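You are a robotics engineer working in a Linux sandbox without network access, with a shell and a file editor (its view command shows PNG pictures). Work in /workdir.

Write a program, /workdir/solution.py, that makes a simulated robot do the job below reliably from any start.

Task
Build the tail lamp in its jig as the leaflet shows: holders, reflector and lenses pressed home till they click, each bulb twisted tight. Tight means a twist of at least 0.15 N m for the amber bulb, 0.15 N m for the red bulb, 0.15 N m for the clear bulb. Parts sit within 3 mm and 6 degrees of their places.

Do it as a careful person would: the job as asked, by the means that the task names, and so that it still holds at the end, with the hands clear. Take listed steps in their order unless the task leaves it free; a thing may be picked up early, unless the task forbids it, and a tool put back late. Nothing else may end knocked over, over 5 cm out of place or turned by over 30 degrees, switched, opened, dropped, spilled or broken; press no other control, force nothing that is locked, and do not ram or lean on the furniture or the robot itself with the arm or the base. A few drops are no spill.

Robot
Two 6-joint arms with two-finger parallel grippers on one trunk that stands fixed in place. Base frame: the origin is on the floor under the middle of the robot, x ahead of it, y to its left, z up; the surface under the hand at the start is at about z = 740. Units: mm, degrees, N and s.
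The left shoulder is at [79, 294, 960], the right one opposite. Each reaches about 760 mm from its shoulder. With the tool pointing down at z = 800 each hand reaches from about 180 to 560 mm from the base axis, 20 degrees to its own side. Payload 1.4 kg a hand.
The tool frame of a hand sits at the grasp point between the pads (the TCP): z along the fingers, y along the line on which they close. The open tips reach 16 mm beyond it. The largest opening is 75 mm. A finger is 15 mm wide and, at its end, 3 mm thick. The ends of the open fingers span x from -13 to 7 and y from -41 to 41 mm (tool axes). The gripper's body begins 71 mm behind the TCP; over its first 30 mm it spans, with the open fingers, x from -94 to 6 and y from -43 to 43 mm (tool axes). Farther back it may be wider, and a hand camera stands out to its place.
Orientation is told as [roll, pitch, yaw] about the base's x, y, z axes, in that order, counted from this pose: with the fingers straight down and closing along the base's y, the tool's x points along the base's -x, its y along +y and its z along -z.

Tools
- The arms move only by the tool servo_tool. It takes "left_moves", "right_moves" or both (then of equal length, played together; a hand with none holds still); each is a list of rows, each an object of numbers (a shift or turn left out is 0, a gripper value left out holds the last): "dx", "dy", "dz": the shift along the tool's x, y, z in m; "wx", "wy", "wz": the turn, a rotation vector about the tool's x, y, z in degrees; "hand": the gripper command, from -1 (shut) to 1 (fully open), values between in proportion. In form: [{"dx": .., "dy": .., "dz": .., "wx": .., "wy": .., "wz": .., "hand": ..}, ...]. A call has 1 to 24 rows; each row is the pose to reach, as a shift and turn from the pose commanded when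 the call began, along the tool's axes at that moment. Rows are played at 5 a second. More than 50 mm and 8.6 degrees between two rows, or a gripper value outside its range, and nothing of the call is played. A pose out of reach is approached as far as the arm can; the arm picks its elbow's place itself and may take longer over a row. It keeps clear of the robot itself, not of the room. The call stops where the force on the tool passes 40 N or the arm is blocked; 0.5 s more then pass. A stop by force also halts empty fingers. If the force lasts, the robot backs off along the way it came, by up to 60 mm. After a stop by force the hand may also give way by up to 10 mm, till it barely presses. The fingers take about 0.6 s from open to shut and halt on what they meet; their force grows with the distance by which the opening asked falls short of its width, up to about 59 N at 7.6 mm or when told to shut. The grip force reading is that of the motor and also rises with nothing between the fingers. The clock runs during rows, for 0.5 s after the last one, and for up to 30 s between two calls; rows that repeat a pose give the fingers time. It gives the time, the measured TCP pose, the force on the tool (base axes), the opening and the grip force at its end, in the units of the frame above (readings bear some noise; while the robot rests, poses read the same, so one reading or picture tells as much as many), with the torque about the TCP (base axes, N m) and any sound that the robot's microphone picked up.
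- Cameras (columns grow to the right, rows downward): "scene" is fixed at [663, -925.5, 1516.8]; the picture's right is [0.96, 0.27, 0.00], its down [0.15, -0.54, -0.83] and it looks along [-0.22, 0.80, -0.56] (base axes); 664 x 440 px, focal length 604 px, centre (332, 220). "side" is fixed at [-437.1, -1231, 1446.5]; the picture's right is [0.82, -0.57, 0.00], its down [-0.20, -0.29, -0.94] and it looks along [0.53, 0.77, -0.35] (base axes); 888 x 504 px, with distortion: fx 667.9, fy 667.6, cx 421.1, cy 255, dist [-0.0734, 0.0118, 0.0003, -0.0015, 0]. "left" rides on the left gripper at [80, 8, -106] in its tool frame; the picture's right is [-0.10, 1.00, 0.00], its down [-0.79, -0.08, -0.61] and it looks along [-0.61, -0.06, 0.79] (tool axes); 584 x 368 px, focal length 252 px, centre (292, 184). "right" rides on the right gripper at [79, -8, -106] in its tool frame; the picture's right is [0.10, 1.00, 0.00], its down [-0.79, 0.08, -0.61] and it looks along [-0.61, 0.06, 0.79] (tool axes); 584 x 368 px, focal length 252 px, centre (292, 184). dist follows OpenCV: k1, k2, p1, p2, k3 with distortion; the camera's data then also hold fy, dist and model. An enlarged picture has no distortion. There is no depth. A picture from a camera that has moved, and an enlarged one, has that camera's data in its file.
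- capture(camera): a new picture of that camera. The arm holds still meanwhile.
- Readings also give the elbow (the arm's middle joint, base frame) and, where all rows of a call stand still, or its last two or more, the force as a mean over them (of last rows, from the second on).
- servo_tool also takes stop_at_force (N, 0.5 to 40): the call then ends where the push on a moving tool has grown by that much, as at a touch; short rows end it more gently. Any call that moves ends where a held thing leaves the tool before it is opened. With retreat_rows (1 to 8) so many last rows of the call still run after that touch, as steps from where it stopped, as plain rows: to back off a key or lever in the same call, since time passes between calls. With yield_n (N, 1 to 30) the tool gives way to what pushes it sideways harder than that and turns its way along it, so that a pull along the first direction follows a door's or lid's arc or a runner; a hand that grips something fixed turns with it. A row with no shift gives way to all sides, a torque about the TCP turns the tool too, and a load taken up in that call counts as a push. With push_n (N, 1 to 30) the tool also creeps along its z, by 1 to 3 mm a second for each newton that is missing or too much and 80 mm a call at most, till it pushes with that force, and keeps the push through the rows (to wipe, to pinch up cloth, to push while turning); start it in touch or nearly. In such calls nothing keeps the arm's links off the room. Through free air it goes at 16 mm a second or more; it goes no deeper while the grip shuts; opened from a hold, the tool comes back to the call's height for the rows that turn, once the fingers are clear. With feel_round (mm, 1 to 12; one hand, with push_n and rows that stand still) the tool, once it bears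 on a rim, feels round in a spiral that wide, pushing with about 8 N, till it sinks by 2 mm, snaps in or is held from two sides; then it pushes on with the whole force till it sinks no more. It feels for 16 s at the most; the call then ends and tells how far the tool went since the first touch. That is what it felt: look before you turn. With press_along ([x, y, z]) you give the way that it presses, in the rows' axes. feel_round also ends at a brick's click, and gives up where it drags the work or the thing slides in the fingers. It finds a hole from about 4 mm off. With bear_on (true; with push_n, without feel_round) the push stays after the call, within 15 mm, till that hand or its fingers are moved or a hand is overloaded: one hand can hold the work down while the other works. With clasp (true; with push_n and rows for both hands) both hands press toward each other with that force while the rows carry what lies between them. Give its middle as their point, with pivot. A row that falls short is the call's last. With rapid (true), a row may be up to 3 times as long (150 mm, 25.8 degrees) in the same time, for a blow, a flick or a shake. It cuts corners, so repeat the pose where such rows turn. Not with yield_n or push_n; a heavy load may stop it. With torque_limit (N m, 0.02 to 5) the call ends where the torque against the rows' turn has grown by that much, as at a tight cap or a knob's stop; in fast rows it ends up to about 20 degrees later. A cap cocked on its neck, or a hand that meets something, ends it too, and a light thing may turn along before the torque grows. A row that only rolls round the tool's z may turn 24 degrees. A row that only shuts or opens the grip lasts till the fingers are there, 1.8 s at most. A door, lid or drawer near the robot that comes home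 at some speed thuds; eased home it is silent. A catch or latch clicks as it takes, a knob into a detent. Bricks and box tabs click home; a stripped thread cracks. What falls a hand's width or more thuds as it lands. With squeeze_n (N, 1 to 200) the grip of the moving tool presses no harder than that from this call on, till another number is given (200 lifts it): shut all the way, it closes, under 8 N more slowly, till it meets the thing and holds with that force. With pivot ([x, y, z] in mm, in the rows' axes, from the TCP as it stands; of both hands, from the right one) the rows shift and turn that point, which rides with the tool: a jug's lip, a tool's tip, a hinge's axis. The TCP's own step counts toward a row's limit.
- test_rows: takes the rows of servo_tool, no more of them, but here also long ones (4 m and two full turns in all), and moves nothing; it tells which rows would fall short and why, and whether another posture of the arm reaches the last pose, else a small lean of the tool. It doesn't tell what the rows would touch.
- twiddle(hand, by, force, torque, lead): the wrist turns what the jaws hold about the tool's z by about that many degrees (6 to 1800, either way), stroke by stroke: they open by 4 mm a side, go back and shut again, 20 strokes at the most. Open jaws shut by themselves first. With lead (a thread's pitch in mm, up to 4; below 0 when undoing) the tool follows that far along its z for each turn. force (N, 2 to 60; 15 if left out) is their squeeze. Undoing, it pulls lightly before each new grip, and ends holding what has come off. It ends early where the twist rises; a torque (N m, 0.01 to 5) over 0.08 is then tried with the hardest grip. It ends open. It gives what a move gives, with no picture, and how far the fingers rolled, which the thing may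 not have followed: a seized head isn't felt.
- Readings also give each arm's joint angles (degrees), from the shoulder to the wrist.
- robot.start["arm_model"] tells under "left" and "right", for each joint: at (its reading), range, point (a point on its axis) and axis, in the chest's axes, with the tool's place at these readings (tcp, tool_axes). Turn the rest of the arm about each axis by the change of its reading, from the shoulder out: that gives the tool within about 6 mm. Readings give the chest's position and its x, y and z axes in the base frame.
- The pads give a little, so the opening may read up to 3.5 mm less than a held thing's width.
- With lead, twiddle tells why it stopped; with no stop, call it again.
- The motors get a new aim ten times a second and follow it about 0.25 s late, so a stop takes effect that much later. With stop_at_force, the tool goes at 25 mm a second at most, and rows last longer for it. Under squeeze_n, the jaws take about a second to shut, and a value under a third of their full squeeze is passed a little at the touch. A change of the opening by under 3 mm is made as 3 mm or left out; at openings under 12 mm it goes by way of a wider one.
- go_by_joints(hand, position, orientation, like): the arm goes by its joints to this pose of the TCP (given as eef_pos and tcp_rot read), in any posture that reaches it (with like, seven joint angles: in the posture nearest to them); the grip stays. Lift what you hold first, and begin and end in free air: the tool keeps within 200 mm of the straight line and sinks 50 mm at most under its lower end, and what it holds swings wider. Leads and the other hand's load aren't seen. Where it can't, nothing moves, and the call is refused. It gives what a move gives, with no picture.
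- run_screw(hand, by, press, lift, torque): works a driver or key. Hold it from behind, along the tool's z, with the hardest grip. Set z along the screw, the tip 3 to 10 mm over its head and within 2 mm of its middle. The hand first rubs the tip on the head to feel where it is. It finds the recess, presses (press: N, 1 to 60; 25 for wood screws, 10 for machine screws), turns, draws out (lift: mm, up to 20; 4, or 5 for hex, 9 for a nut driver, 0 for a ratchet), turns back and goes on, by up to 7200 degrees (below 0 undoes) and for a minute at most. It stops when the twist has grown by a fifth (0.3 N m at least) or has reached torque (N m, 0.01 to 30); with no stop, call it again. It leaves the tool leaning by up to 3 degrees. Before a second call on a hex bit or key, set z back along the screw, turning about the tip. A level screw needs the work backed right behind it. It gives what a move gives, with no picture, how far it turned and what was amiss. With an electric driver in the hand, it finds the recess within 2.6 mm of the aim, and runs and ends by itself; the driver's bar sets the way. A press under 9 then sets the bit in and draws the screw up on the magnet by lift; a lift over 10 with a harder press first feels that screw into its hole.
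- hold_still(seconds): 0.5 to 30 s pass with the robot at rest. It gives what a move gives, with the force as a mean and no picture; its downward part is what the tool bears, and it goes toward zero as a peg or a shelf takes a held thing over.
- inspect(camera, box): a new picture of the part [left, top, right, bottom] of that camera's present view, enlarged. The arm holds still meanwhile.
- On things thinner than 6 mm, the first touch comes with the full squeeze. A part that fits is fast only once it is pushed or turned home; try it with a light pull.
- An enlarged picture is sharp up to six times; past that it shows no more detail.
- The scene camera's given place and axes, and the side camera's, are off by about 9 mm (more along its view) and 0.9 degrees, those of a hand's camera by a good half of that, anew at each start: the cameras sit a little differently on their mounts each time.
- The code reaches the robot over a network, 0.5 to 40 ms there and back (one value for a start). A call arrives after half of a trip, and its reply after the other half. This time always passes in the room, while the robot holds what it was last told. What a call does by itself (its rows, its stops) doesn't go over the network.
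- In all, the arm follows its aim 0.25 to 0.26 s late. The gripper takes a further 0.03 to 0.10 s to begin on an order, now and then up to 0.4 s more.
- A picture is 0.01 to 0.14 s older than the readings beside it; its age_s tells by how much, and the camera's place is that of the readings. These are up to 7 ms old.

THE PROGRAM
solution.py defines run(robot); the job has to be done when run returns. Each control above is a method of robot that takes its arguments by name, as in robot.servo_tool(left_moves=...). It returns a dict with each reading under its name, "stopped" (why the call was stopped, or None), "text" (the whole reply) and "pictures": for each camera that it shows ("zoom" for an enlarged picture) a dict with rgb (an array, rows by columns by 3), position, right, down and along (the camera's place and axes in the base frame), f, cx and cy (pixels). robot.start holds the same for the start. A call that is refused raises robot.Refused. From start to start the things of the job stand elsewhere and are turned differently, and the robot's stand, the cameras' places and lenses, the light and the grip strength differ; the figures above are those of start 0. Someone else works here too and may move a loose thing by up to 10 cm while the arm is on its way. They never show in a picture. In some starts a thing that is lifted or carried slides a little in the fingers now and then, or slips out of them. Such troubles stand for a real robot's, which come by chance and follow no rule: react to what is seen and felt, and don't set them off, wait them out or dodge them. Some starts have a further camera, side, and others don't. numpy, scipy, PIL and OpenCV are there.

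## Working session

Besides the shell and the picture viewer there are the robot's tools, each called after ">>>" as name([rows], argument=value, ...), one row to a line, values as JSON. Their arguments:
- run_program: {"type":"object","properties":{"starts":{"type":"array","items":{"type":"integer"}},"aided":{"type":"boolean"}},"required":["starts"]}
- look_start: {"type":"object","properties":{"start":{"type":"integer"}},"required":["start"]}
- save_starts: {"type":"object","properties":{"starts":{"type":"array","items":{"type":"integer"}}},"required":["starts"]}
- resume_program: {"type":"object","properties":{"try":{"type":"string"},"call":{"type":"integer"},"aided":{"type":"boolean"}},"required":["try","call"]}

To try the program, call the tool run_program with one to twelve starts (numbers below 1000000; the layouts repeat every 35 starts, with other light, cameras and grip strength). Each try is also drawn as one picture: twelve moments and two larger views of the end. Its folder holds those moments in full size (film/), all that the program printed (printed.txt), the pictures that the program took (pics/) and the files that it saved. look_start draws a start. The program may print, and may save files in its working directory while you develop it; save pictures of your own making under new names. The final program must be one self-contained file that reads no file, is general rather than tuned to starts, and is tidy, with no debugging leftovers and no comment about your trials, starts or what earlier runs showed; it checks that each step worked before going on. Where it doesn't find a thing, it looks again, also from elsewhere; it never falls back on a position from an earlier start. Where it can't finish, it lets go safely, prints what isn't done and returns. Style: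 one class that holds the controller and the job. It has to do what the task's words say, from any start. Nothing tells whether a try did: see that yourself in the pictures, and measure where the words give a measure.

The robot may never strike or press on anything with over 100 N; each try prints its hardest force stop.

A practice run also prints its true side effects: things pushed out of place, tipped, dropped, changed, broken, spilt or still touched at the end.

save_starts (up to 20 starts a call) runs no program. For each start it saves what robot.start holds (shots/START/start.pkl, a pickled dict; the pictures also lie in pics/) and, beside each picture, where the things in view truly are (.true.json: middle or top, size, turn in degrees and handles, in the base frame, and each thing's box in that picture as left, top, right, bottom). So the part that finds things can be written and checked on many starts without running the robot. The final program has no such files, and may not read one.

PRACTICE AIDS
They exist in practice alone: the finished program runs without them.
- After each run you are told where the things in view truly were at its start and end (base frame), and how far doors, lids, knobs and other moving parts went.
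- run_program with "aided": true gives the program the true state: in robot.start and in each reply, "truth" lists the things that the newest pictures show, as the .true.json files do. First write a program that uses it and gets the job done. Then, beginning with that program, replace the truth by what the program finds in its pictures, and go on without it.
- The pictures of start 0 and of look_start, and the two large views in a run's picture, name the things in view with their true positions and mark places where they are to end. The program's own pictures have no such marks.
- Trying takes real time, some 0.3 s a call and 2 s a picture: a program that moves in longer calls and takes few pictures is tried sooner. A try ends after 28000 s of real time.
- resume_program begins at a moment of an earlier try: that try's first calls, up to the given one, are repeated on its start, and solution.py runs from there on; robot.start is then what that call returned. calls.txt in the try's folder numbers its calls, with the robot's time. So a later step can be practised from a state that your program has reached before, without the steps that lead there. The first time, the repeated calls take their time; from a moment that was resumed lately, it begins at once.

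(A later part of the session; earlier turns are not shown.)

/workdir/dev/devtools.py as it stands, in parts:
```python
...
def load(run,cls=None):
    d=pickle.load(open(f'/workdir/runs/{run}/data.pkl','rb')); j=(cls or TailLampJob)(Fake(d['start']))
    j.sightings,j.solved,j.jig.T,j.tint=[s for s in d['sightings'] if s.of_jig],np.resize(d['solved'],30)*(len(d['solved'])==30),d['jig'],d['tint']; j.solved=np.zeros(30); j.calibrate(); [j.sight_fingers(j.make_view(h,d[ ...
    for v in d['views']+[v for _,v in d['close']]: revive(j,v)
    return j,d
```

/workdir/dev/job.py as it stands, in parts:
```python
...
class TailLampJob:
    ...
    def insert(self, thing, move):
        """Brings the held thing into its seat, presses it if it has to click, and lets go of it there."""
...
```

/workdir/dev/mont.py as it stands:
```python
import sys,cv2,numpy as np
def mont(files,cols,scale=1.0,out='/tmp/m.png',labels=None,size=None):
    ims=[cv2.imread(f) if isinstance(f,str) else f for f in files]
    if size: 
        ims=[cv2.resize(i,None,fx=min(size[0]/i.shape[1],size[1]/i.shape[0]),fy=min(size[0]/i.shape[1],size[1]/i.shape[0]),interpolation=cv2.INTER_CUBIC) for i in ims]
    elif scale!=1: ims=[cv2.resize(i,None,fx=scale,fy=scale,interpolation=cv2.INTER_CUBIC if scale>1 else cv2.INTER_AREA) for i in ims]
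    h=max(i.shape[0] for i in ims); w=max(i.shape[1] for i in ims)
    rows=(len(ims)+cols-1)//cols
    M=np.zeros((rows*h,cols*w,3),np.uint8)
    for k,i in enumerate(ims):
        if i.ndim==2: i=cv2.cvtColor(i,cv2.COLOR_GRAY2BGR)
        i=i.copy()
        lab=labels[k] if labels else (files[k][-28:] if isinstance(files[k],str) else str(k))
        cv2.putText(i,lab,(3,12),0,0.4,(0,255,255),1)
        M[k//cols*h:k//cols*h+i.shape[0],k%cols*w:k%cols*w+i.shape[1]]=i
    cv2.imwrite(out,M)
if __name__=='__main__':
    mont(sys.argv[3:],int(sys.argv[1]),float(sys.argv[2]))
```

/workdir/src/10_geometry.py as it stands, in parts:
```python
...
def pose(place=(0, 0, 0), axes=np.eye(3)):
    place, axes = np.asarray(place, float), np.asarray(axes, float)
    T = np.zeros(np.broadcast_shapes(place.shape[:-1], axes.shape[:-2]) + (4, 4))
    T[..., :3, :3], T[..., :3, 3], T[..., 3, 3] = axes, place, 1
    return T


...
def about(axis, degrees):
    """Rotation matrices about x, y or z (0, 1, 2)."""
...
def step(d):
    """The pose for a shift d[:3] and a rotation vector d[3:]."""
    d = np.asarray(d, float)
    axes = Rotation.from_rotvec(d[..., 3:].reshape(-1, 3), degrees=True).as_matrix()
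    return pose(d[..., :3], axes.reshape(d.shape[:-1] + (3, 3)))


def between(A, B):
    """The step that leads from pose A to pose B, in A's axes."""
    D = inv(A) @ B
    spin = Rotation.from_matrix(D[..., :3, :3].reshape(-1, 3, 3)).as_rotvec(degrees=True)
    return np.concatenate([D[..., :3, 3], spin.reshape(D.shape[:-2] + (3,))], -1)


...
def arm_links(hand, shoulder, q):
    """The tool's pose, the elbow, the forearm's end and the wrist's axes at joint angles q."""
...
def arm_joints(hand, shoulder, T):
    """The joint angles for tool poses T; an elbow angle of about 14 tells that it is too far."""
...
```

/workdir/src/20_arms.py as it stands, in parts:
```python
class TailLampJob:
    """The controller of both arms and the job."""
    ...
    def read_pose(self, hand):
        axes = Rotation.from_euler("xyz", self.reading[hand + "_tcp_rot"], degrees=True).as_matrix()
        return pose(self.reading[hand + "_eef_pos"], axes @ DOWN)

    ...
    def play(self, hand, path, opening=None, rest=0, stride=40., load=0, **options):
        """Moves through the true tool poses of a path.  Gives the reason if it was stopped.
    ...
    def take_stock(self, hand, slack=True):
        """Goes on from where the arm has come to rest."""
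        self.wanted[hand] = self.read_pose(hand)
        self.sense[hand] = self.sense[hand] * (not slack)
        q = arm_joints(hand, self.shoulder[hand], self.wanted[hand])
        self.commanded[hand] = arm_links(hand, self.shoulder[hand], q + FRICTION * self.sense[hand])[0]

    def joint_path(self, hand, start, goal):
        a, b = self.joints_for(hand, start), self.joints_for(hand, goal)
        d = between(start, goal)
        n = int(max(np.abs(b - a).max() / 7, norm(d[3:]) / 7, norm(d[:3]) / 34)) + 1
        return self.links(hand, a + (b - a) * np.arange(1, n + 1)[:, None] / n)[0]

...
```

```bash
cd /workdir; grep -n "^=\|lineup\|SLID\|plan" runs/026_start0/log.txt | grep -v "sight_seated housing\|check_housing  -> True\|locate .* True" | cut -c1-170 | sed -n '1,140p'
```

```text
49:= survey  -> None #76 t65
50: plan yellow holder left lean0 cost5.0 final=False to[323.5 -78.9 775. ]
56: plan yellow holder left lean0 cost5.0 final=False to[323.5 -78.9 775. ]
63:= pick yellow holder -> True #88 t92
71:= set_down yellow holder -> None #96 t104
72: plan red bulb left lean78 cost8.7 final=False to[438.8 426.8 760.4]
76: plan red bulb left lean78 cost8.7 final=False to[438.8 426.8 760.4]
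85:= pick red bulb -> True #108 t119
94:= set_down red bulb -> None #117 t132
95:= clear_jig  -> True #117 t132
96: plan housing left lean12 cost2.7 final=True to[448.1 101.3 767.1]
101: plan housing left lean12 cost3.4 final=True to[448.1 101.3 767.1]
108:= pick housing -> True #127 t145
113: lineup housing est[-2.3  2.4 40.1] tilt1  #131
119: lineup housing est[ 0.2  0.4 16.7] tilt0  #135
125:= insert housing -> True #140 t163
131:= install housing -> True #143 t168
132: plan green holder right lean-120 cost95.8 final=False to[266.    1.9 760.7]
137: plan green holder left lean12 cost0.9 final=True to[448.5 187.4 788.9]
145:= pick green holder -> True #157 t190
149: lineup green holder est[-0.6 -2.7 43.3] tilt0 err[1.4 1.3 0.6] ttilt1 #160
154: lineup green holder est[ 0.1 -0.4 17.9] tilt1 err[1.2 0.6 1.2] ttilt0 #163
165:= insert green holder -> True #173 t208
171:= install green holder -> True #176 t211
172: plan blue holder right lean42 cost6.2 final=True to[444.4 126.7 787.2]
177: plan blue holder right lean42 cost6.4 final=True to[444.4 126.7 787.2]
184:= pick blue holder -> True #188 t229
189: lineup blue holder est[ 3.1  3.6 46.7] tilt0 err[0.1 0.6 1. ] ttilt1 #192
196: lineup blue holder est[-0.5 -0.8 17. ] tilt0 err[0.6 0.2 0.3] ttilt2 #197
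207:= insert blue holder -> True #207 t253
214:= install blue holder -> True #211 t261
215: plan yellow holder left lean0 cost0.0 final=True to[448.   65.1 788.3]
220: plan yellow holder left lean0 cost0.0 final=True to[448.   65.1 788.3]
228:= pick yellow holder -> True #224 t282
232: lineup yellow holder est[-0.9  1.1 38.6] tilt0 err[ 0.1  1.1 -0.1] ttilt1 #227
237: lineup yellow holder est[-0.6 -1.3 18.4] tilt1 err[0.4 0.7 0.7] ttilt0 #230
247:= insert yellow holder -> True #239 t298
253:= install yellow holder -> True #242 t300
254: plan amber bulb right lean84 cost15.6 final=False to[319.3 -38.9 760.6]
259: plan amber bulb right lean84 cost8.7 final=False to[319.3 -38.9 760.6]
267:= pick amber bulb -> True #255 t318
276:= set_down amber bulb -> None #264 t332
277: plan amber bulb left lean42 cost3.8 final=True to[445.7 184.5 812.2]
282: plan amber bulb left lean42 cost3.7 final=True to[445.7 184.5 812.2]
290:= pick amber bulb -> True #277 t352
295: lineup amber bulb est[-0.8 -2.9 40.2] tilt1 err[0.3 0.1 2. ] ttilt1 #281
303: lineup amber bulb est[ 0.9  0.3 18. ] tilt0 err[0.  0.3 1.7] ttilt1 #287
309:= insert amber bulb -> True #292 t370
310:= overhead amber bulb -> ('left', 0, 165, np.float64(1.0)) #292 t370
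316:= sight_seated amber bulb -> [ 1.  -0.3  1.5 -0.2  0.4 -0.2] #297 t384
330:= tighten amber bulb -> True #310 t403
336:= install amber bulb -> True #313 t405
337: plan red bulb left lean42 cost3.7 final=True to[445.  122.5 812.2]
341: plan red bulb left lean-54 cost4.5 final=True to[441.7 121.8 808.8]
348:= pick red bulb -> True #323 t421
353: lineup red bulb est[-1.7 -2.1 39.2] tilt2 err[ 1.4 -0.1 -1. ] ttilt2 #327
358: lineup red bulb est[ 0.4  2.1 18.1] tilt2 err[ 0.4  0.1 -0.1] ttilt4 #330
365:= insert red bulb -> True #336 t439
366:= overhead red bulb -> ('left', 0, 165, np.float64(1.2)) #336 t439
370:= sight_seated red bulb -> [ 1.3 -0.9  1.6  0.4  0.9 -0.1] #339 t444
383:= tighten red bulb -> True #351 t462
389:= install red bulb -> True #354 t463
390: plan clear bulb left lean42 cost3.6 final=True to[444.3  61.  812.2]
394: plan clear bulb left lean42 cost3.7 final=True to[444.3  61.  812.2]
405:= pick clear bulb -> True #368 t480
409: lineup clear bulb est[-0.6 -1.7 34.6] tilt1 err[ 0.3 -0.7  2.4] ttilt1 #371
413: SLID clear bulb [  6.2  -0.3   2.2  -2.3 -36.7  -2. ] found0.74 #374
415: lineup clear bulb est[ 4.9  5.1 18.3] tilt36 err[5.9 3.1 2.1] ttilt1 #374
417:= insert clear bulb -> False #375 t492
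418:= install clear bulb -> False #375 t492
419: plan clear bulb left lean6 cost107.7 final=False to[328.2 -30.8 754.4]
425:= set_down clear bulb -> None #380 t492
426: plan clear bulb left lean6 cost107.7 final=False to[328.2 -30.8 754.4]
432:= set_down clear bulb -> None #385 t492
433: plan clear bulb left lean6 cost107.7 final=False to[328.2 -30.8 754.4]
439:= set_down clear bulb -> None #390 t492
445: plan clear bulb left lean6 cost107.7 final=False to[328.2 -30.8 754.4]
454:= set_down clear bulb -> None #401 t501
455: plan clear bulb left lean6 cost107.7 final=False to[328.2 -30.8 754.4]
464:= set_down clear bulb -> None #409 t501
465: plan clear bulb left lean6 cost107.7 final=False to[328.2 -30.8 754.4]
474:= set_down clear bulb -> None #417 t501
475: plan clear bulb left lean6 cost107.7 final=False to[328.2 -30.8 754.4]
484:= set_down clear bulb -> None #425 t501
485: plan clear bulb left lean6 cost107.7 final=False to[328.2 -30.8 754.4]
494:= set_down clear bulb -> None #433 t501
495: plan clear bulb left lean6 cost107.7 final=False to[328.2 -30.8 754.4]
504:= set_down clear bulb -> None #441 t501
505: plan clear bulb left lean6 cost107.7 final=False to[328.2 -30.8 754.4]
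514:= set_down clear bulb -> None #449 t501
515: plan clear bulb left lean6 cost107.7 final=False to[328.2 -30.8 754.4]
524:= set_down clear bulb -> None #457 t501
525: plan clear bulb left lean6 cost107.7 final=False to[328.2 -30.8 754.4]
534:= set_down clear bulb -> None #465 t501
535: plan clear bulb left lean6 cost107.7 final=False to[328.2 -30.8 754.4]
544:= set_down clear bulb -> None #473 t501
545:= install clear bulb -> False #473 t501
546: plan clear bulb left lean6 cost107.7 final=False to[328.2 -30.8 754.4]
555:= set_down clear bulb -> None #481 t501
556: plan clear bulb left lean6 cost107.7 final=False to[328.2 -30.8 754.4]
565:= set_down clear bulb -> None #489 t501
566: plan clear bulb left lean6 cost107.7 final=False to[328.2 -30.8 754.4]
575:= set_down clear bulb -> None #497 t501
581: plan clear bulb left lean6 cost107.7 final=False to[328.2 -30.8 754.4]
590:= set_down clear bulb -> None #508 t520
591: plan clear bulb left lean6 cost107.7 final=False to[328.2 -30.8 754.4]
600:= set_down clear bulb -> None #516 t520
601: plan clear bulb left lean6 cost107.7 final=False to[328.2 -30.8 754.4]
610:= set_down clear bulb -> None #524 t520
611: plan clear bulb left lean6 cost107.7 final=False to[328.2 -30.8 754.4]
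620:= set_down clear bulb -> None #532 t520
621: plan clear bulb left lean6 cost107.7 final=False to[328.2 -30.8 754.4]
630:= set_down clear bulb -> None #540 t520
631: plan clear bulb left lean6 cost107.7 final=False to[328.2 -30.8 754.4]
640:= set_down clear bulb -> None #548 t520
641: plan clear bulb left lean6 cost107.7 final=False to[328.2 -30.8 754.4]
650:= set_down clear bulb -> None #556 t520
651: plan clear bulb left lean6 cost107.7 final=False to[328.2 -30.8 754.4]
660:= set_down clear bulb -> None #564 t520
661: plan clear bulb left lean6 cost107.7 final=False to[328.2 -30.8 754.4]
670:= set_down clear bulb -> None #572 t520
671: plan clear bulb left lean6 cost107.7 final=False to[328.2 -30.8 754.4]
680:= set_down clear bulb -> None #580 t520
681:= install clear bulb -> False #580 t520
682: plan clear bulb left lean6 cost107.7 final=False to[328.2 -30.8 754.4]
691:= set_down clear bulb -> None #588 t520
692: plan clear bulb left lean6 cost107.7 final=False to[328.2 -30.8 754.4]
701:= set_down clear bulb -> None #596 t520
702: plan clear bulb left lean6 cost107.7 final=False to[328.2 -30.8 754.4]
711:= set_down clear bulb -> None #604 t520
717: plan clear bulb left lean6 cost107.7 final=False to[328.2 -30.8 754.4]
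726:= set_down clear bulb -> None #615 t539
727: plan clear bulb left lean6 cost107.7 final=False to[328.2 -30.8 754.4]
736:= set_down clear bulb -> None #623 t539
737: plan clear bulb left lean6 cost107.7 final=False to[328.2 -30.8 754.4]
746:= set_down clear bulb -> None #631 t539
747: plan clear bulb left lean6 cost107.7 final=False to[328.2 -30.8 754.4]
756:= set_down clear bulb -> None #639 t539
757: plan clear bulb left lean6 cost107.7 final=False to[328.2 -30.8 754.4]
766:= set_down clear bulb -> None #647 t539
```

```bash
cd /workdir; sed -n '316,330p' runs/026_start0/log.txt | cut -c1-200; echo; grep -n "^=\|lineup\|SLID\|plan" runs/026_start1/log.txt | grep -v "sight_seated housing\|check_housing  -> True\|locate .* True\|pick .* True\|install .* True\|set_down" | cut -c1-130
```

```text
= sight_seated amber bulb -> [ 1.  -0.3  1.5 -0.2  0.4 -0.2] #297 t384
  #298 t386 l3 stop12 at[449.2 186.  842.3] F[-1.3  0.5 -0.1] M0.0 w36.1 g0 
  #299 t388 l7 stop10 at[450.6 185.3 814.6] F[ 0.3 -0.3  1.2] M-0.02 w36.1 g0 
  #300 t389 l3 stop12 at[447.9 186.6 812.2] F[-0.7 -0.6 -0.8] M0.02 w36.1 g0 
  #301 t390 l1 sque50.0 at[447.8 186.2 811.8] F[1.3 0.1 3.4] M0.01 w23.8 g47 
  #302 t391 l2  at[447.7 187.2 810.3] F[ 0.7 -0.3 12.3] M0.04 w23.8 g47 
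  #303 t392 l2  at[446.6 187.3 808.4] F[ 0.5 -0.3 22.7] M0.0 w23.8 g46 
  #304 t398 l24 torq0.18 at[445.4 187.9 810.5] F[-0.2  0.9  4.8] M-0.01 w23.8 g47 stopped in row 20 (left hand): the torque grew by the amount asked; the commanded pose is now the measured one
  #305 t398 l2  at[444.2 187.9 807.5] F[ 0.6 -0.1 25.7] M-0.01 w23.8 g47 
  #306 t400 l2  at[444.9 187.4 807.8] F[ 0.   0.5 25.8] M0.09 w23.8 g47 
  #307 t400 l2  at[444.8 187.3 807.7] F[-0.8 -0.5 25.4] M0.19 w23.8 g47 
  #308 t401 l2  at[444.6 187.3 807.7] F[-0.3  0.3 25.5] M0.3 w23.8 g47 
  #309 t402 l1 sque200 at[450.5 186.9 795.1] F[-0.3  0.6  0.4] M0.02 w35.8 g0 
  #310 t403 l2  at[448.8 186.6 849.9] F[ 0.2 -0.5 -0.5] M0.03 w35.8 g0 
= tighten amber bulb -> True #310 t403

49:= survey  -> None #76 t63
50: plan green holder left lean0 cost5.0 final=False to[265.  146.4 775. ]
55: plan green holder left lean120 cost83.0 final=False to[406.8 432.9 761.6]
56: plan green holder left lean120 cost83.0 final=False to[406.8 432.9 761.6]
60: plan green holder left lean120 cost81.8 final=False to[406.8 432.9 761.6]
61: plan green holder left lean120 cost81.8 final=False to[406.8 432.9 761.6]
65: plan green holder left lean120 cost82.3 final=False to[406.8 432.9 761.6]
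66: plan green holder left lean120 cost82.3 final=False to[406.8 432.9 761.6]
70: plan green holder left lean0 cost5.0 final=False to[265.  146.4 775. ]
87:= clear_jig  -> True #106 t113
88: plan housing left lean0 cost0.1 final=True to[499.7 101.4 766.5]
92: plan housing left lean0 cost0.1 final=True to[499.7 101.4 766.5]
96: plan housing left lean0 cost0.1 final=True to[499.7 101.4 766.5]
109: lineup housing est[ 2.7  2.6 42.4] tilt0  #125
114: lineup housing est[-0.6 -2.8 17.7] tilt1  #128
120:= insert housing -> True #133 t150
127: plan green holder left lean0 cost0.0 final=True to[500.  187.1 788.3]
131: plan green holder left lean0 cost0.0 final=True to[500.  187.1 788.3]
146: lineup green holder est[ 0.1 -2.9 41.7] tilt1 err[0.6 2.1 1. ] ttilt1 #153
151: lineup green holder est[ 2.3  0.9 18.4] tilt1 err[0.8 1.9 0.7] ttilt1 #156
161:= insert green holder -> True #165 t191
168: plan blue holder left lean-6 cost0.4 final=True to[500.2 125.9 788.9]
173: plan blue holder left lean-6 cost0.1 final=True to[500.2 125.9 788.9]
184: lineup blue holder est[-1.5  3.3 41.5] tilt0 err[-0.4  2.3  0.8] ttilt1 #181
189: lineup blue holder est[ 0.6 -1.  17.8] tilt1 err[-0.3  2.   1.1] ttilt1 #184
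199:= insert blue holder -> True #193 t222
206: plan yellow holder right lean-42 cost4.5 final=True to[493.8  63.4 788.3]
220: plan yellow holder right lean-42 cost4.0 final=True to[493.8  63.4 788.3]
233: lineup yellow holder est[-5.6  2.2 35. ] tilt1 err[ 0.1  0.2 -1.7] ttilt1 #221
238: lineup yellow holder est[ 1.4  0.  19.8] tilt1 err[ 0.2  0.  -0.9] ttilt1 #224
248:= insert yellow holder -> True #233 t262
255: plan amber bulb right lean-54 cost13.8 final=True to[494.1 182.8 808.8]
259: plan amber bulb right lean-54 cost5.5 final=True to[494.1 182.8 808.8]
272: lineup amber bulb est[-1.8  2.9 42.7] tilt2 err[ 1.6 -0.1 -0.5] ttilt2 #251
282: lineup amber bulb est[ 0.7 -1.8 13.9] tilt2 err[ 2.1  0.2 -1.3] ttilt3 #259
290:= insert amber bulb -> True #266 t306
291:= overhead amber bulb -> ('left', -6, 165, np.float64(1.5)) #266 t306
296:= sight_seated amber bulb -> [ 0.6 -1.1  1.  -0.7  1.6 -0. ] #271 t315
309:= tighten amber bulb -> True #283 t333
317: plan red bulb left lean90 cost8.9 final=False to[371.8   5.4 760.7]
322: plan red bulb left lean90 cost8.8 final=False to[371.8   5.4 760.7]
339: plan red bulb left lean42 cost3.7 final=True to[497.3 120.8 812.2]
343: plan red bulb left lean-54 cost5.7 final=True to[494.  120.2 808.8]
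355: lineup red bulb est[-2.2 -4.3 36.2] tilt5 err[0.9 0.7 0. ] ttilt2 #323
360: lineup red bulb est[ 0.8 -0.5 19.8] tilt3 err[ 1.   0.5 -0.5] ttilt5 #326
366:= insert red bulb -> True #331 t406
367:= overhead red bulb -> ('left', -6, 165, np.float64(1.6)) #331 t406
371:= sight_seated red bulb -> [ 0.7 -0.8  0.9  1.9  1.8 -0.2] #334 t410
386:= tighten red bulb -> True #348 t429
393: plan clear bulb right lean48 cost5.4 final=True to[501.4  56.6 811.8]
398: plan clear bulb right lean42 cost3.6 final=True to[501.3  57.3 812.2]
411: lineup clear bulb est[ 3.8  0.7 44.2] tilt1 err[ 0.6 -0.3  2. ] ttilt2 #368
417: lineup clear bulb est[-0.4  0.7 17.6] tilt1 err[0.4 0.7 1.4] ttilt0 #372
422:= insert clear bulb -> True #376 t466
423:= overhead clear bulb -> ('left', -12, 120, np.float64(2.8)) #376 t466
428:= sight_seated clear bulb -> [ 0.5 -3.1  1.7 -0.3  0.6 -0.1] #381 t473
444:= tighten clear bulb -> True #396 t494
452: plan reflector right lean-36 cost6.4 final=True to[493.3   5.9 787.2]
456: plan reflector right lean-36 cost4.2 final=True to[499.2  -0.  787.2]
471: lineup reflector est[ 1.5 -3.1 35.2] tilt1 err[ 0.  -1.1 -0.6] ttilt3 #418
476: lineup reflector est[-1.2  0.8  8.7] tilt1 err[-0.7 -1.2 -1.1] ttilt2 #421
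491: lineup reflector est[-0.1  1.1 10.5] tilt1 err[ 0.4  0.1 -1.3] ttilt1 #434
510:= insert reflector -> True #452 t563
511:= overhead reflector -> ('left', -24, 0, np.float64(2.6)) #452 t563
516:= sight_seated reflector -> [-2.1  0.3 -1.5 -0.1  3.9  0.7] #457 t570
534:= press_again reflector -> False #474 t589
535:= install reflector -> False #474 t589
541: plan reflector right lean-24 cost6.5 final=True to[499.8   1.4 787.7]
546: plan reflector right lean-24 cost1.8 final=True to[499.8   1.4 787.7]
557: lineup reflector est[ 0.1  1.4 33.4] tilt1 err[0.6 0.4 0.6] ttilt1 #492
565: lineup reflector est[-2.  -0.8  9.2] tilt1 err[ 0.5 -0.8 -0.6] ttilt2 #498
579:= insert reflector -> True #511 t632
586: plan amber lens left lean0 cost0.1 final=True to[500.3 187.3 811.3]
591: plan amber lens left lean0 cost0.0 final=True to[500.3 187.3 811.3]
604: lineup amber lens est[ 0.2 -0.4 70.1] tilt2 err[ 0.7  0.6 -2.1] ttilt1 #531
609: lineup amber lens est[ 0.7 -0.3 13.1] tilt0 err[ 0.1 -0.3 -1.1] ttilt1 #534
619:= insert amber lens -> True #543 t672
626: plan red lens left lean-24 cost1.6 final=True to[500.4 128.  810. ]
630: plan red lens left lean-12 cost1.4 final=True to[500.3 126.5 810.8]
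646: lineup red lens est[-0.4 -1.1 76.6] tilt1 err[-0.3  0.9 -0.6] ttilt1 #564
651: lineup red lens est[-1.3 -0.1 15.5] tilt2 err[-1.2  0.9  2.3] ttilt1 #567
661:= insert red lens -> True #576 t710
668: plan clear lens left lean-12 cost0.5 final=True to[499.8  64.6 810.8]
672: plan clear lens left lean-12 cost0.7 final=True to[499.8  64.6 810.8]
685: lineup clear lens est[-1.5  2.3 71.9] tilt3 err[0.3 1.3 0.7] ttilt3 #594
690: lineup clear lens est[-0.2 -0.6 11.3] tilt1 err[-0.4  0.4  2.1] ttilt2 #597
704:= insert clear lens -> True #610 t758
```

```bash
cd /workdir; sed -n '50,70p;456,534p' runs/026_start1/log.txt | cut -c1-175 | sed 's/stops so far.*//'
```

```text
 plan green holder left lean0 cost5.0 final=False to[265.  146.4 775. ]
  #78 t76 r20  at[ 235.4 -334.   994.9] F[ 0.4  0.3 -0.7] M0.01 w0.0 g45 
  #80 t80 l13  at[461.6 140.4 830.5] F[-3.2  1.4  0.2] M0.05 w75.0 g0 
 accept green holder True q0.68 at[453.3 164.5 763.9] tilt178 err[-0.7  3.5  0.9] ttilt0 #81
= locate green holder -> True #81 t80
 plan green holder left lean120 cost83.0 final=False to[406.8 432.9 761.6]
 plan green holder left lean120 cost83.0 final=False to[406.8 432.9 761.6]
  #83 t83 l3  at[454.9 147.9 831. ] F[ 2.9 -1.4 -1. ] M-0.02 w75.0 g0 
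 accept green holder True q0.67 at[453.5 164.7 764.4] tilt176 err[-0.5  3.7  1.4] ttilt0 #84
= locate green holder -> True #84 t83
 plan green holder left lean120 cost81.8 final=False to[406.8 432.9 761.6]
 plan green holder left lean120 cost81.8 final=False to[406.8 432.9 761.6]
  #86 t86 l3  at[457.6 146.8 831.9] F[-3.2  1.5  0.7] M0.0 w75.0 g0 
 accept green holder True q0.63 at[453.  164.3 763.6] tilt176 err[-1.   3.3  0.6] ttilt0 #87
= locate green holder -> True #87 t86
 plan green holder left lean120 cost82.3 final=False to[406.8 432.9 761.6]
 plan green holder left lean120 cost82.3 final=False to[406.8 432.9 761.6]
  #89 t90 l11  at[470.8 159.7 829.1] F[-2.8  1.1 -0.3] M-0.01 w75.0 g0 
 accept green holder True q0.85 at[452.9 161.9 763.9] tilt1 err[-1.1  0.9  0.9] ttilt0 #90
= locate green holder -> True #90 t90
 plan green holder left lean0 cost5.0 final=False to[265.  146.4 775. ]
 plan reflector right lean-36 cost4.2 final=True to[499.2  -0.  787.2]
  #406 t507 r10  at[ 623.9 -124.9  818.2] F[-2.1 -1.9  0.6] M0.03 w75.0 g0 
 refit reflector q0.87 found1.00 col0.87 n258 d[ 0.1  0.4 -0.9] rot[ 1.1  1.2 -0.3] #407 true[632.0, -127.0, 747.0] tilt0 mine[ 631.2 -128.4  744.3]
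  #408 t509 r5 stop12 at[ 624.9 -125.9  785.4] F[-1.8  0.6  0. ] M0.02 w56.9 g0 
  #409 t511 r3 stop12 at[ 627.1 -124.8  791.7] F[-0.5 -0.7 -1.1] M0.03 w56.9 g0 
  #410 t512 r3 stop12 at[ 624.3 -125.1  787.5] F[-2.4  0.   1.5] M-0.03 w56.9 g0 
  #411 t513 r3 stop12 at[ 625.4 -126.8  786.7] F[1.6 1.3 0.4] M-0.01 w56.9 g0 
  #412 t514 r3 stop12 at[ 627.9 -124.4  793.3] F[3.8 1.6 0.3] M0.02 w56.9 g0 
  #413 t517 r8 stop10 at[ 625.8 -124.8  760.3] F[-0.4  0.4  1. ] M-0.01 w56.9 g0 
  #414 t518 r1 sque30.0 at[ 628.1 -123.8  759.7] F[-3.1 -1.7 -0.5] M-0.04 w45.2 g28 
  #415 t519 r3  at[ 626.3 -124.4  821. ] F[2.5 1.5 0. ] M0.01 w45.2 g29 
= pick reflector -> True #415 t519
  #417 t525 r24  at[499.3  -1.8 821.3] F[-3.5 -1.8  0.3] M-0.01 w45.2 g29 
 refit reflector q0.50 found0.92 col0.54 n167 d[ 0.   1.  -0.9] rot[0.1 0.5 0.3] #418 true[499.0, 4.0, 808.0] tilt3 mine[499.1   4.5 805. ]
 refit jig q0.57 found0.68 col0.83 n889 d[-2.1  0.7 -3.1] rot[-0.3 -0.3  0.5] #418 
 lineup reflector est[ 1.5 -3.1 35.2] tilt1 err[ 0.  -1.1 -0.6] ttilt3 #418
  #419 t526 r3 stop12 at[498.    2.3 819.8] F[-2.3 -1.7 -0.1] M-0.03 w45.2 g28 
  #420 t528 r4 stop12 at[497.5   1.4 795. ] F[0.2 0.7 1.1] M0.0 w45.2 g29 
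 refit reflector q0.33 found0.54 col0.61 n170 d[ 0.1  0.4 -0.6] rot[0.2 0.5 0.1] #421 true[497.0, 8.0, 782.0] tilt2 mine[496.8   6.7 779.1]
 refit jig q0.51 found0.67 col0.75 n879 d[-1.3 -0.2 -1.3] rot[-0.1  0.5  0.3] #421 
 lineup reflector est[-1.2  0.8  8.7] tilt1 err[-0.7 -1.2 -1.1] ttilt2 #421
  #422 t530 r3 stop12 at[498.6  -0.6 792.6] F[ 2.   2.3 -0.2] M0.0 w45.2 g29 
  #423 t531 r3 stop12 at[498.4   0.8 792.4] F[ 1.2  1.4 -0.8] M0.0 w45.2 g29 
  #424 t533 r4 stop10 at[496.5   2.5 788.7] F[-3.1 -2.9  8.7] M0.03 w45.2 g29 
  #425 t534 r1 sque50.0 at[496.6   2.6 788.8] F[ 0.8 -1.7  9.9] M0.06 w45.0 g47 
  #426 t535 r2  at[497.4   0.9 789.8] F[1.1 2.  4.9] M0.0 w45.0 g47 
  #427 t536 r2  at[496.5   1.3 788.7] F[ 1.5  0.5 10. ] M0.03 w45.0 g47 
  #428 t537 r2  at[495.8   1.3 786.6] F[-0.9 -2.7 15.8] M0.1 w45.0 g47 
  #429 t538 r2  at[495.    0.7 784.9] F[-2.6 -3.1 23.2] M0.08 w45.0 g47 
  #430 t538 r2  at[492.9  -0.5 781.2] F[-4.9 -4.6 26.7] M0.01 w45.0 g47 
  #431 t539 r2  at[491.1  -1.3 776.6] F[-2.5 -2.6 29.9] M0.13 w45.0 g47 
  #432 t540 r2  at[490.4  -1.4 775.1] F[-1.  -4.3 37.2] M0.11 w45.0 g46 
  #433 t544 r5 stop12 at[498.9   2.1 798.3] F[ 0.8  0.2 -1.1] M-0.02 w45.0 g48 
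 refit reflector q0.34 found0.57 col0.60 n168 d[-0.   0.5 -0.6] rot[-0.   0.3  0. ] #434 true[498.0, 8.0, 784.0] tilt1 mine[498.1   8.2 782.7]
 refit jig q0.51 found0.69 col0.74 n921 d[-0.9  0.7  0.7] rot[0.  0.7 0.3] #434 
 lineup reflector est[-0.1  1.1 10.5] tilt1 err[ 0.4  0.1 -1.3] ttilt1 #434
  #435 t546 r3 stop12 at[498.   -0.3 793. ] F[-2.6 -1.1  0.6] M-0.02 w45.0 g47 
  #436 t547 r3 stop12 at[500.9   1.7 797.3] F[-2.8 -1.2  0.4] M0.03 w45.0 g47 
  #437 t548 r3 stop12 at[497.3   0.5 793.8] F[1.9 0.8 0.4] M-0.02 w45.0 g48 
  #438 t550 r3 stop12 at[501.7   2.  796.2] F[-2.7 -0.2  0.7] M0.0 w45.0 g47 
  #439 t551 r3 stop12 at[497.    0.3 793.2] F[ 0.2  0.1 -0.3] M0.0 w45.0 g47 
  #440 t552 r3 stop10 at[497.1   3.1 788.7] F[-1.2 -1.4  6.4] M0.07 w45.0 g48 
  #441 t553 r1 sque50.0 at[497.2   3.1 788.7] F[-1.6 -1.9  6.7] M0.04 w45.0 g47 
  #442 t554 r2  at[497.5   2.  788.8] F[2.1 0.2 7.9] M0.0 w45.0 g47 
  #443 t555 r2  at[496.9   2.  787.8] F[-0.2 -1.2 10. ] M-0.03 w45.0 g47 
  #444 t556 r2  at[496.7   1.7 785.7] F[-1.9 -3.2 18.5] M-0.06 w45.0 g47 
  #445 t556 r2  at[495.    0.6 783.5] F[-2.7 -2.9 23.5] M0.09 w45.0 g47 
  #446 t557 r2  at[493.4  -0.1 780.5] F[-2.8 -5.2 26.2] M-0.05 w45.0 g47 
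  #447 t558 r2  at[491.7  -0.8 776.1] F[-0.2 -4.2 29.7] M0.23 w45.0 g47 
  #448 t559 r2  at[491.4  -1.2 774. ] F[-3.5 -6.9 38.3] M0.19 w45.0 g47 
  #449 t560 r3  at[498.3   4.6 788.9] F[-1.5 -3.3  5.1] M0.06 w45.0 g46 
  #450 t561 r2  at[499.3   7.  794.9] F[-0.8 -0.4 -1.2] M-0.01 w45.0 g47 
  #451 t562 r1 sque200 at[499.4   7.  795.8] F[ 1.2  1.2 -1.4] M-0.01 w52.0 g0 
  #452 t563 r2  at[500.8   5.3 836.5] F[ 0.7  0.5 -0.4] M0.03 w52.0 g0 
= insert reflector -> True #452 t563
= overhead reflector -> ('left', -24, 0, np.float64(2.6)) #452 t563
  #454 t567 r14  at[ 236.9 -329.   997.2] F[0.4 0.7 0.3] M0.04 w52.0 g0 
  #456 t570 l16  at[499.8  11.  824.5] F[ 1.  -0.4  0.8] M0.02 w74.8 g0 
 refit jig q0.00 found0.59 col0.00 n496 d[ 0.7  0.3 -0.6] rot[-0.2 -0.5 -0. ] #457 
 refit reflector q0.48 found0.75 col0.64 n159 d[ 0.3  1.6 -2.6] rot[-0.1  3.9  0.7] #457 true[499.0, 12.0, 775.0] tilt9 mine[500.3   8.  770.9]
= sight_seated reflector -> [-2.1  0.3 -1.5 -0.1  3.9  0.7] #457 t570
  #458 t572 l3 stop12 at[499.4  11.6 817. ] F[-3.3  2.   0.2] M0.02 w56.8 g0 
  #459 t574 l8 stop10 at[500.1  11.4 787.2] F[1.  0.5 0.3] M0.0 w56.8 g0 
  #460 t575 l1 sque50.0 at[500.1  11.2 786.2] F[-3.3  2.2  0.8] M0.01 w45.1 g46 
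  #461 t576 l2  at[500.6  11.9 787.8] F[ 0.6  0.2 -0.5] M0.01 w45.1 g46 
  #462 t577 l1 sque50.0 at[500.8  10.7 787.7] F[-1.  -0.1  0. ] M0.04 w45.1 g46 
  #463 t578 l2  at[500.1  11.3 785.6] F[0.1 0.5 7.2] M0.03 w45.1 g46 
  #464 t579 l2  at[499.5  11.8 783.4] F[-2.3  0.5 16.4] M0.02 w45.1 g46 
  #465 t580 l2  at[499.   12.  781.5] F[ 0.6  0.  22.9] M0.05 w45.1 g46 
  #466 t580 l2  at[497.3  12.6 779.1] F[-0.6 -0.2 25.7] M0.08 w45.1 g46 
  #467 t581 l2  at[496.   14.5 773.9] F[-1.8  1.4 27.6] M0.05 w45.1 g47 
  #468 t582 l2  at[494.8  13.9 772. ] F[-1.5  2.1 34.2] M-0.02 w45.1 g46 
  #469 t584 l2  at[498.7   9.7 783. ] F[-1.8  2.9 13.8] M0.0 w45.1 g46 
  #470 t584 l2  at[498.9   9.2 784. ] F[-2.3  2.7  8.9] M0.0 w45.1 g46 
  #471 t585 l2  at[499.3   9.1 784.9] F[-0.3  0.7  7.2] M-0.02 w45.1 g46 
  #472 t586 l2  at[499.6   8.9 786.2] F[ 2.6 -0.4  5.6] M0.01 w45.1 g47 
  #473 t588 l1 sque200 at[500.    9.4 788. ] F[-0.2  0.3  0.5] M-0.04 w52.1 g0 
  #474 t589 l2  at[496.9  11.  819.6] F[ 0.   0.2 -1.2] M-0.03 w52.1 g0 
= press_again reflector -> False #474 t589
```

```bash
cd /workdir; sed -n '420,424p' runs/026_start1/calls.txt | cut -c1-400; cat dev/kfit.py | head -40
```

```text
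420 528.3 s servo_tool
421 528.3 s inspect
422 530.2 s servo_tool
423 531.3 s servo_tool
424 532.8 s servo_tool
import sys; sys.path.insert(0,'/workdir/dev')
from devtools import *
np.set_printoptions(precision=2,suppress=True,linewidth=170)
out,sh=pickle.load(open('/workdir/runs/024_start0/k.pkl','rb'))
def jac(h,q):
    T=arm_links(h,sh[h],q+np.vstack([np.zeros(6),.01*np.eye(6)]))[0]
    d=between(T[0],T[1:])/.01; R=T[0][:3,:3]
    return np.c_[d[:,:3]@R.T,np.radians(d[:,3:]@R.T)]   # per degree: mm, rad
X=[];Y=[];FX=[];FY=[]
for h,g in out:
    D=[];Tq=[]
    for C,R,W,sense,cam,tool in g:
        q=arm_joints(h,sh[h],R); D.append(arm_joints(h,sh[h],C)-q); Tq.append(-jac(h,q)@(W*[1,1,1,1000,1000,1000]))
    D=np.array(D);Tq=np.array(Tq); X.append(Tq-Tq.mean(0)); Y.append(D-D.mean(0))
    if g and g[0][4]:
        for (C,R,W,sense,cam,tool),t in zip(g,Tq):
            if cam and cam[0]>.5 and g[0][4][0]>.5:
                e=between(tool,cam[2])-between(g[0][5],g[0][4][2]); R3=tool[:3,:3]
                e=np.r_[R3@e[:3],R3@e[3:]]; J=jac(h,arm_joints(h,sh[h],R)); J[:,3:]=np.degrees(J[:,3:])
                FX.append((J*(t-Tq[0])[:,None]).T); FY.append(e)
                if abs(W[2])>14: print(h,'F',W[:3],'flex',e,cam[1])
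X=np.vstack(X);Y=np.vstack(Y)
c=(X*Y).sum(0)/(X*X).sum(0); print('deg per (N mm/deg)',c.round(4).tolist(),'res',(Y-c*X).std(0),'sig',Y.std(0)); print('K Nm/rad',1/c*(180/np.pi)**2/1000)
w=np.array([1,1,1,3,3,3.]); A=np.vstack([x*w[:,None] for x in FX]); b=np.concatenate([y*w for y in FY]); f=np.linalg.lstsq(A,b,rcond=None)[0]; print('flex/c',f/c,'res',(b-A@f).std(),b.std())
for h,g in out:
    print(h,arm_joints(h,sh[h],g[0][1]))
    for C,R,W,sense,cam,tool in g[:5]+g[-2:]:
        q=arm_joints(h,sh[h],R); print('  dq',arm_joints(h,sh[h],C)-q,'tau',-jac(h,q)@(W*[1,1,1,1000,1000,1000])*180/np.pi/1000,'Fz',W[2])
```

```bash
cd /workdir; cat > solution.py <<'EOF'
import sys
sys.path.insert(0,'/workdir/dev')
from harness import *
def run(robot):
    j=TailLampJob(robot); rng=np.random.default_rng(1); out=[]
    true={h:j.read_pose(h) for h in SIDE}
    orig=j.call
    def call(name,**kw):
        r=orig(name,**kw)
        if name=='servo_tool':
            for h in SIDE:
                if h+'_moves' in kw:
                    d=kw[h+'_moves'][-1]; true[h]=true[h]@step([d['dx']*1000,d['dy']*1000,d['dz']*1000,d['wx'],d['wy'],d['wz']])
        return r
    j.call=call
    for h,place,yaw,lean in (('left',(450,150,860),-15,0),('right',(500,-30,850),30,-36),('right',(350,-250,860),0,30)):
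        T=pose(place,about(2,yaw)@about(1,lean)@DOWN)
        j.play(h,j.joint_path(h,j.aim(h),T),None,2)
        sh=j.shoulder[h]; q0=arm_joints(h,sh,true[h]); rec=[]
        for k in range(45):
            q=arm_joints(h,sh,true[h]); amp=np.array([.3,.6,.5,1,1,1])
            q=q0+np.clip(q-q0+rng.normal(size=6)*amp*.7,-2*amp,2*amp)
            d=between(true[h],arm_links(h,sh,q)[0])
            n=1+k%2
            rows=[dict(zip('dx dy dz wx wy wz'.split(),(d*(.001,.001,.001,1,1,1)*min(1,(i+1)/n)).tolist())) for i in range(n+2)]
            r=call('servo_tool',**{h+'_moves':rows})
            rec.append((arm_joints(h,sh,true[h]),arm_joints(h,sh,j.read_pose(h)),np.array(r[h+'_joint angles']),n))
        out.append((h,rec)); j.take_stock(h)
    pickle.dump(out,open('fr.pkl','wb'))
EOF
```

```text
(no output)
```

>>> run_program(starts=[1,0,4])

```text
start 1: the program ran to its end; ended at 172 s after 138 calls; force stops 0; side effects: none; picture: runs/027_start1/film.png
truly, at the start (base frame, mm): tail lamp housing middle [373.0, 141.0, 752.0], turned 81.0 degrees; green bulb holder middle [454.0, 161.0, 763.0], turned 179.0 degrees; blue bulb holder middle [292.0, -100.0, 755.0], turned 160.0 degrees; yellow bulb holder middle [648.0, -55.0, 755.0], turned 31.0 degrees; amber bulb middle [397.0, -42.0, 751.0], turned -63.0 degrees; red bulb middle [287.0, -131.0, 751.0], turned 66.0 degrees; clear bulb middle [425.0, -306.0, 751.0], turned -60.0 degrees; red reflector middle [632.0, -127.0, 747.0], turned -31.0 degrees; amber lens middle [430.0, 318.0, 768.0], turned -122.0 degrees; red lens middle [586.0, 309.0, 768.0], turned -130.0 degrees; clear lens middle [325.0, 354.0, 768.0], turned 108.0 degrees; orange lead middle [327.0, -455.0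, 743.0]; orange plug middle [306.0, -553.0, 747.0], turned -180.0 degrees; white lead middle [416.0, -455.0, 743.0]; orange plug middle [348.0, -553.0, 747.0], turned -180.0 degrees; white plug middle [394.0, -553.0, 747.0], turned -180.0 degrees
truly, at the end (base frame, mm): tail lamp housing middle [373.0, 141.0, 752.0], turned 81.0 degrees; green bulb holder middle [454.0, 161.0, 763.0], turned 179.0 degrees; blue bulb holder middle [292.0, -100.0, 755.0], turned 160.0 degrees; yellow bulb holder middle [648.0, -55.0, 755.0], turned 31.0 degrees; amber bulb middle [397.0, -42.0, 751.0], turned -63.0 degrees; red bulb middle [287.0, -131.0, 751.0], turned 66.0 degrees; clear bulb middle [425.0, -306.0, 751.0], turned -60.0 degrees; red reflector middle [632.0, -127.0, 747.0], turned -31.0 degrees; amber lens middle [430.0, 318.0, 768.0], turned -122.0 degrees; red lens middle [586.0, 309.0, 768.0], turned -130.0 degrees; clear lens middle [325.0, 354.0, 768.0], turned 108.0 degrees; bulb board middle [449.0, -175.0, 751.0], turned -90.0 degrees; orange lead middle [327.0, -455.0, 743.0]; white lead middle [416.0, -455.0, 743.0]; green lead middle [504.0, -455.0, 743.0]; purple lead middle [591.0, -454.0, 743.0]

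start 0: the program ran to its end; ended at 174 s after 138 calls; force stops 0; side effects: none; picture: runs/027_start0/film.png
truly, at the start (base frame, mm): tail lamp housing middle [278.0, 122.0, 752.0], turned 90.0 degrees; green bulb holder middle [217.0, 132.0, 755.0], turned 96.0 degrees; blue bulb holder middle [359.0, 9.0, 756.0], turned 94.0 degrees; yellow bulb holder middle [436.0, 128.0, 763.0], turned -170.0 degrees; amber bulb middle [259.0, -201.0, 751.0], turned 123.0 degrees; red bulb middle [419.0, 75.0, 759.0], turned 36.0 degrees; clear bulb middle [482.0, -176.0, 761.0], turned -83.0 degrees; red reflector middle [598.0, -161.0, 747.0], turned -116.0 degrees; amber lens middle [361.0, 349.0, 768.0], turned -20.0 degrees; red lens middle [552.0, 135.0, 768.0], turned 80.0 degrees; clear lens middle [543.0, 332.0, 768.0], turned -153.0 degrees; bulb board middle [406.0, -224.0, 751.0], turned -89.0 degrees; tail lamp leaflet middle [730.0, 116.0, 873.0], turned -97.0 degrees; orange lead middle [277.0, -455.0, 743.0]; white lead middle [366.0, -455.0, 743.0]; green lead middle [454.0, -455.0, 743.0]
truly, at the end (base frame, mm): tail lamp housing middle [278.0, 122.0, 752.0], turned 90.0 degrees; green bulb holder middle [217.0, 132.0, 755.0], turned 96.0 degrees; blue bulb holder middle [359.0, 9.0, 756.0], turned 94.0 degrees; yellow bulb holder middle [436.0, 128.0, 763.0], turned -170.0 degrees; amber bulb middle [259.0, -201.0, 751.0], turned 123.0 degrees; red bulb middle [419.0, 75.0, 759.0], turned 36.0 degrees; clear bulb middle [482.0, -176.0, 761.0], turned -83.0 degrees; red reflector middle [598.0, -161.0, 747.0], turned -116.0 degrees; amber lens middle [361.0, 349.0, 768.0], turned -20.0 degrees; red lens middle [552.0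, 135.0, 768.0], turned 80.0 degrees; clear lens middle [543.0, 332.0, 768.0], turned -153.0 degrees; bulb board middle [406.0, -224.0, 751.0], turned -89.0 degrees; white lead middle [366.0, -455.0, 743.0]; orange lead middle [277.0, -455.0, 743.0]; green lead middle [454.0, -455.0, 743.0]; tail lamp leaflet middle [730.0, 116.0, 873.0], turned -97.0 degrees

start 4: the program ran to its end; ended at 174 s after 138 calls; force stops 0; side effects: none; picture: runs/027_start4/film.png
truly, at the start (base frame, mm): tail lamp housing middle [365.0, 0.0, 752.0], turned -96.0 degrees; green bulb holder middle [611.0, -220.0, 755.0], turned -156.0 degrees; blue bulb holder middle [383.0, -366.0, 765.0], turned -93.0 degrees; yellow bulb holder middle [590.0, -350.0, 756.0], turned 171.0 degrees; amber bulb middle [501.0, -24.0, 759.0], turned -162.0 degrees; red bulb middle [447.0, -248.0, 751.0], turned -161.0 degrees; clear bulb middle [379.0, -461.0, 751.0], turned -66.0 degrees; red reflector middle [385.0, -220.0, 747.0], turned -135.0 degrees; amber lens middle [617.0, -87.0, 768.0], turned -34.0 degrees; red lens middle [605.0, 171.0, 768.0], turned 108.0 degrees; clear lens middle [615.0, 78.0, 768.0], turned -88.0 degrees; bulb board middle [465.0, -341.0, 751.0], turned -84.0 degrees; orange lead middle [327.0, -605.0, 743.0]; white lead middle [415.0, -605.0, 743.0]
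truly, at the end (base frame, mm): tail lamp housing middle [365.0, 0.0, 752.0], turned -96.0 degrees; green bulb holder middle [611.0, -220.0, 755.0], turned -156.0 degrees; blue bulb holder middle [383.0, -366.0, 765.0], turned -93.0 degrees; yellow bulb holder middle [590.0, -350.0, 756.0], turned 171.0 degrees; amber bulb middle [501.0, -24.0, 759.0], turned -162.0 degrees; red bulb middle [447.0, -248.0, 751.0], turned -161.0 degrees; clear bulb middle [379.0, -461.0, 751.0], turned -66.0 degrees; red reflector middle [385.0, -220.0, 747.0], turned -135.0 degrees; amber lens middle [617.0, -87.0, 768.0], turned -34.0 degrees; red lens middle [605.0, 171.0, 768.0], turned 108.0 degrees; clear lens middle [615.0, 78.0, 768.0], turned -88.0 degrees; bulb board middle [465.0, -341.0, 751.0], turned -84.0 degrees; orange lead middle [327.0, -605.0, 743.0]; white lead middle [415.0, -605.0, 743.0]; green lead middle [503.0, -605.0, 743.0]; tail lamp leaflet middle [802.0, -85.0, 873.0], turned -85.0 degrees
```

```bash
cd /workdir; cat > dev/fr.py <<'EOF'
from devtools import *
np.set_printoptions(precision=2,suppress=True,linewidth=190)
import matplotlib; matplotlib.use('Agg'); import matplotlib.pyplot as plt
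fig,ax=plt.subplots(3,6,figsize=(18,8))
for r,run in enumerate(('027_start1','027_start0','027_start4')):
    for c,(h,rec) in enumerate(pickle.load(open(f'/workdir/runs/{run}/fr.pkl','rb'))):
        C=np.array([x[0] for x in rec]);R=np.array([x[1] for x in rec]); out=[]
        for j in range(6):
            best=None
            for f in np.arange(0,.9,.02):
              for b in np.median(R[:,j]-C[:,j])+np.arange(-.3,.3,.02):
                p=np.clip(R[:-1,j],C[1:,j]+b-f,C[1:,j]+b+f); e=np.sqrt(np.mean((p-R[1:,j])**2))
                if best is None or e<best[0]: best=(e,f,b)
            out.append(best)
            if c==1: ax[r,j].plot(C[1:,j]+best[2]-R[:-1,j],R[1:,j]-R[:-1,j],'.'); ax[r,j].grid()
        o=np.array(out); print(run,h,'f',o[:,1],'rms',o[:,0],'bias',o[:,2])
plt.tight_layout(); plt.savefig('/tmp/m.png',dpi=75)
EOF
cd dev; python3 fr.py
```

```text
Traceback (most recent call last):
  File "/workdir/dev/fr.py", line 3, in <module>
    import matplotlib; matplotlib.use('Agg'); import matplotlib.pyplot as plt
    ^^^^^^^^^^^^^^^^^
ModuleNotFoundError: No module named 'matplotlib'
```

```bash
cd /workdir; cat > dev/fr.py <<'EOF'
from devtools import *
np.set_printoptions(precision=2,suppress=True,linewidth=190)
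im=np.full((720,1440,3),255,np.uint8)
for r,run in enumerate(('027_start1','027_start0','027_start4')):
    for c,(h,rec) in enumerate(pickle.load(open(f'/workdir/runs/{run}/fr.pkl','rb'))):
        C=np.array([x[0] for x in rec]);R=np.array([x[1] for x in rec]); out=[]
        for j in range(6):
            best=None
            for f in np.arange(0,.9,.02):
              for b in np.median(R[:,j]-C[:,j])+np.arange(-.3,.3,.02):
                p=np.clip(R[:-1,j],C[1:,j]+b-f,C[1:,j]+b+f); e=np.sqrt(np.mean((p-R[1:,j])**2))
                if best is None or e<best[0]: best=(e,f,b)
            out.append(best)
            o=np.array([120+240*j,120+240*r]); cv2.line(im,tuple(o-(110,0)),tuple(o+(110,0)),(200,200,200)); cv2.line(im,tuple(o-(0,110)),tuple(o+(0,110)),(200,200,200))
            for x,y in zip(C[1:,j]+best[2]-R[:-1,j],R[1:,j]-R[:-1,j]): cv2.circle(im,tuple((o+np.clip(np.array([x,-y])*(160 if j==0 else 90),-115,115)).astype(int).tolist()),2,[(255,0,0),(0,0,255),(0,150,0)][c],-1)
        o=np.array(out); print(run,h,'f',o[:,1],'rms',o[:,0],'bias',o[:,2])
cv2.imwrite('/tmp/m.png',im)
EOF
cd dev; python3 fr.py
```

```text
027_start1 left f [0.08 0.22 0.08 0.38 0.52 0.42] rms [0.06 0.14 0.34 0.22 0.11 0.09] bias [ 0.03  0.08 -0.09  0.03 -0.02  0.04]
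027_start1 right f [0.02 0.32 0.16 0.58 0.44 0.44] rms [0.07 0.07 0.19 0.17 0.11 0.11] bias [-0.04  0.07  0.16 -0.14  0.02 -0.01]
027_start1 right f [0.04 0.24 0.06 0.5  0.4  0.4 ] rms [0.06 0.12 0.17 0.07 0.08 0.07] bias [-0.    0.13  0.01 -0.13  0.03  0.03]
027_start0 left f [0.04 0.24 0.   0.2  0.48 0.44] rms [0.06 0.12 0.23 0.17 0.09 0.1 ] bias [-0.   -0.    0.22 -0.15  0.05  0.07]
027_start0 right f [0.04 0.38 0.   0.6  0.36 0.54] rms [0.06 0.06 0.19 0.15 0.11 0.1 ] bias [-0.01  0.16 -0.01  0.04  0.05  0.06]
027_start0 right f [0.02 0.32 0.1  0.66 0.4  0.48] rms [0.08 0.11 0.17 0.12 0.09 0.09] bias [ 0.01  0.1  -0.08  0.05  0.02  0.17]
027_start4 left f [0.04 0.22 0.   0.34 0.4  0.56] rms [0.05 0.1  0.21 0.13 0.09 0.11] bias [-0.01  0.09  0.01 -0.01  0.02  0.01]
027_start4 right f [0.02 0.24 0.04 0.58 0.38 0.42] rms [0.05 0.07 0.16 0.2  0.1  0.09] bias [ 0.03  0.03 -0.03  0.13  0.02  0.06]
027_start4 right f [0.   0.24 0.08 0.56 0.4  0.48] rms [0.05 0.11 0.14 0.09 0.08 0.08] bias [ 0.05  0.06 -0.06  0.05 -0.06  0.08]
```

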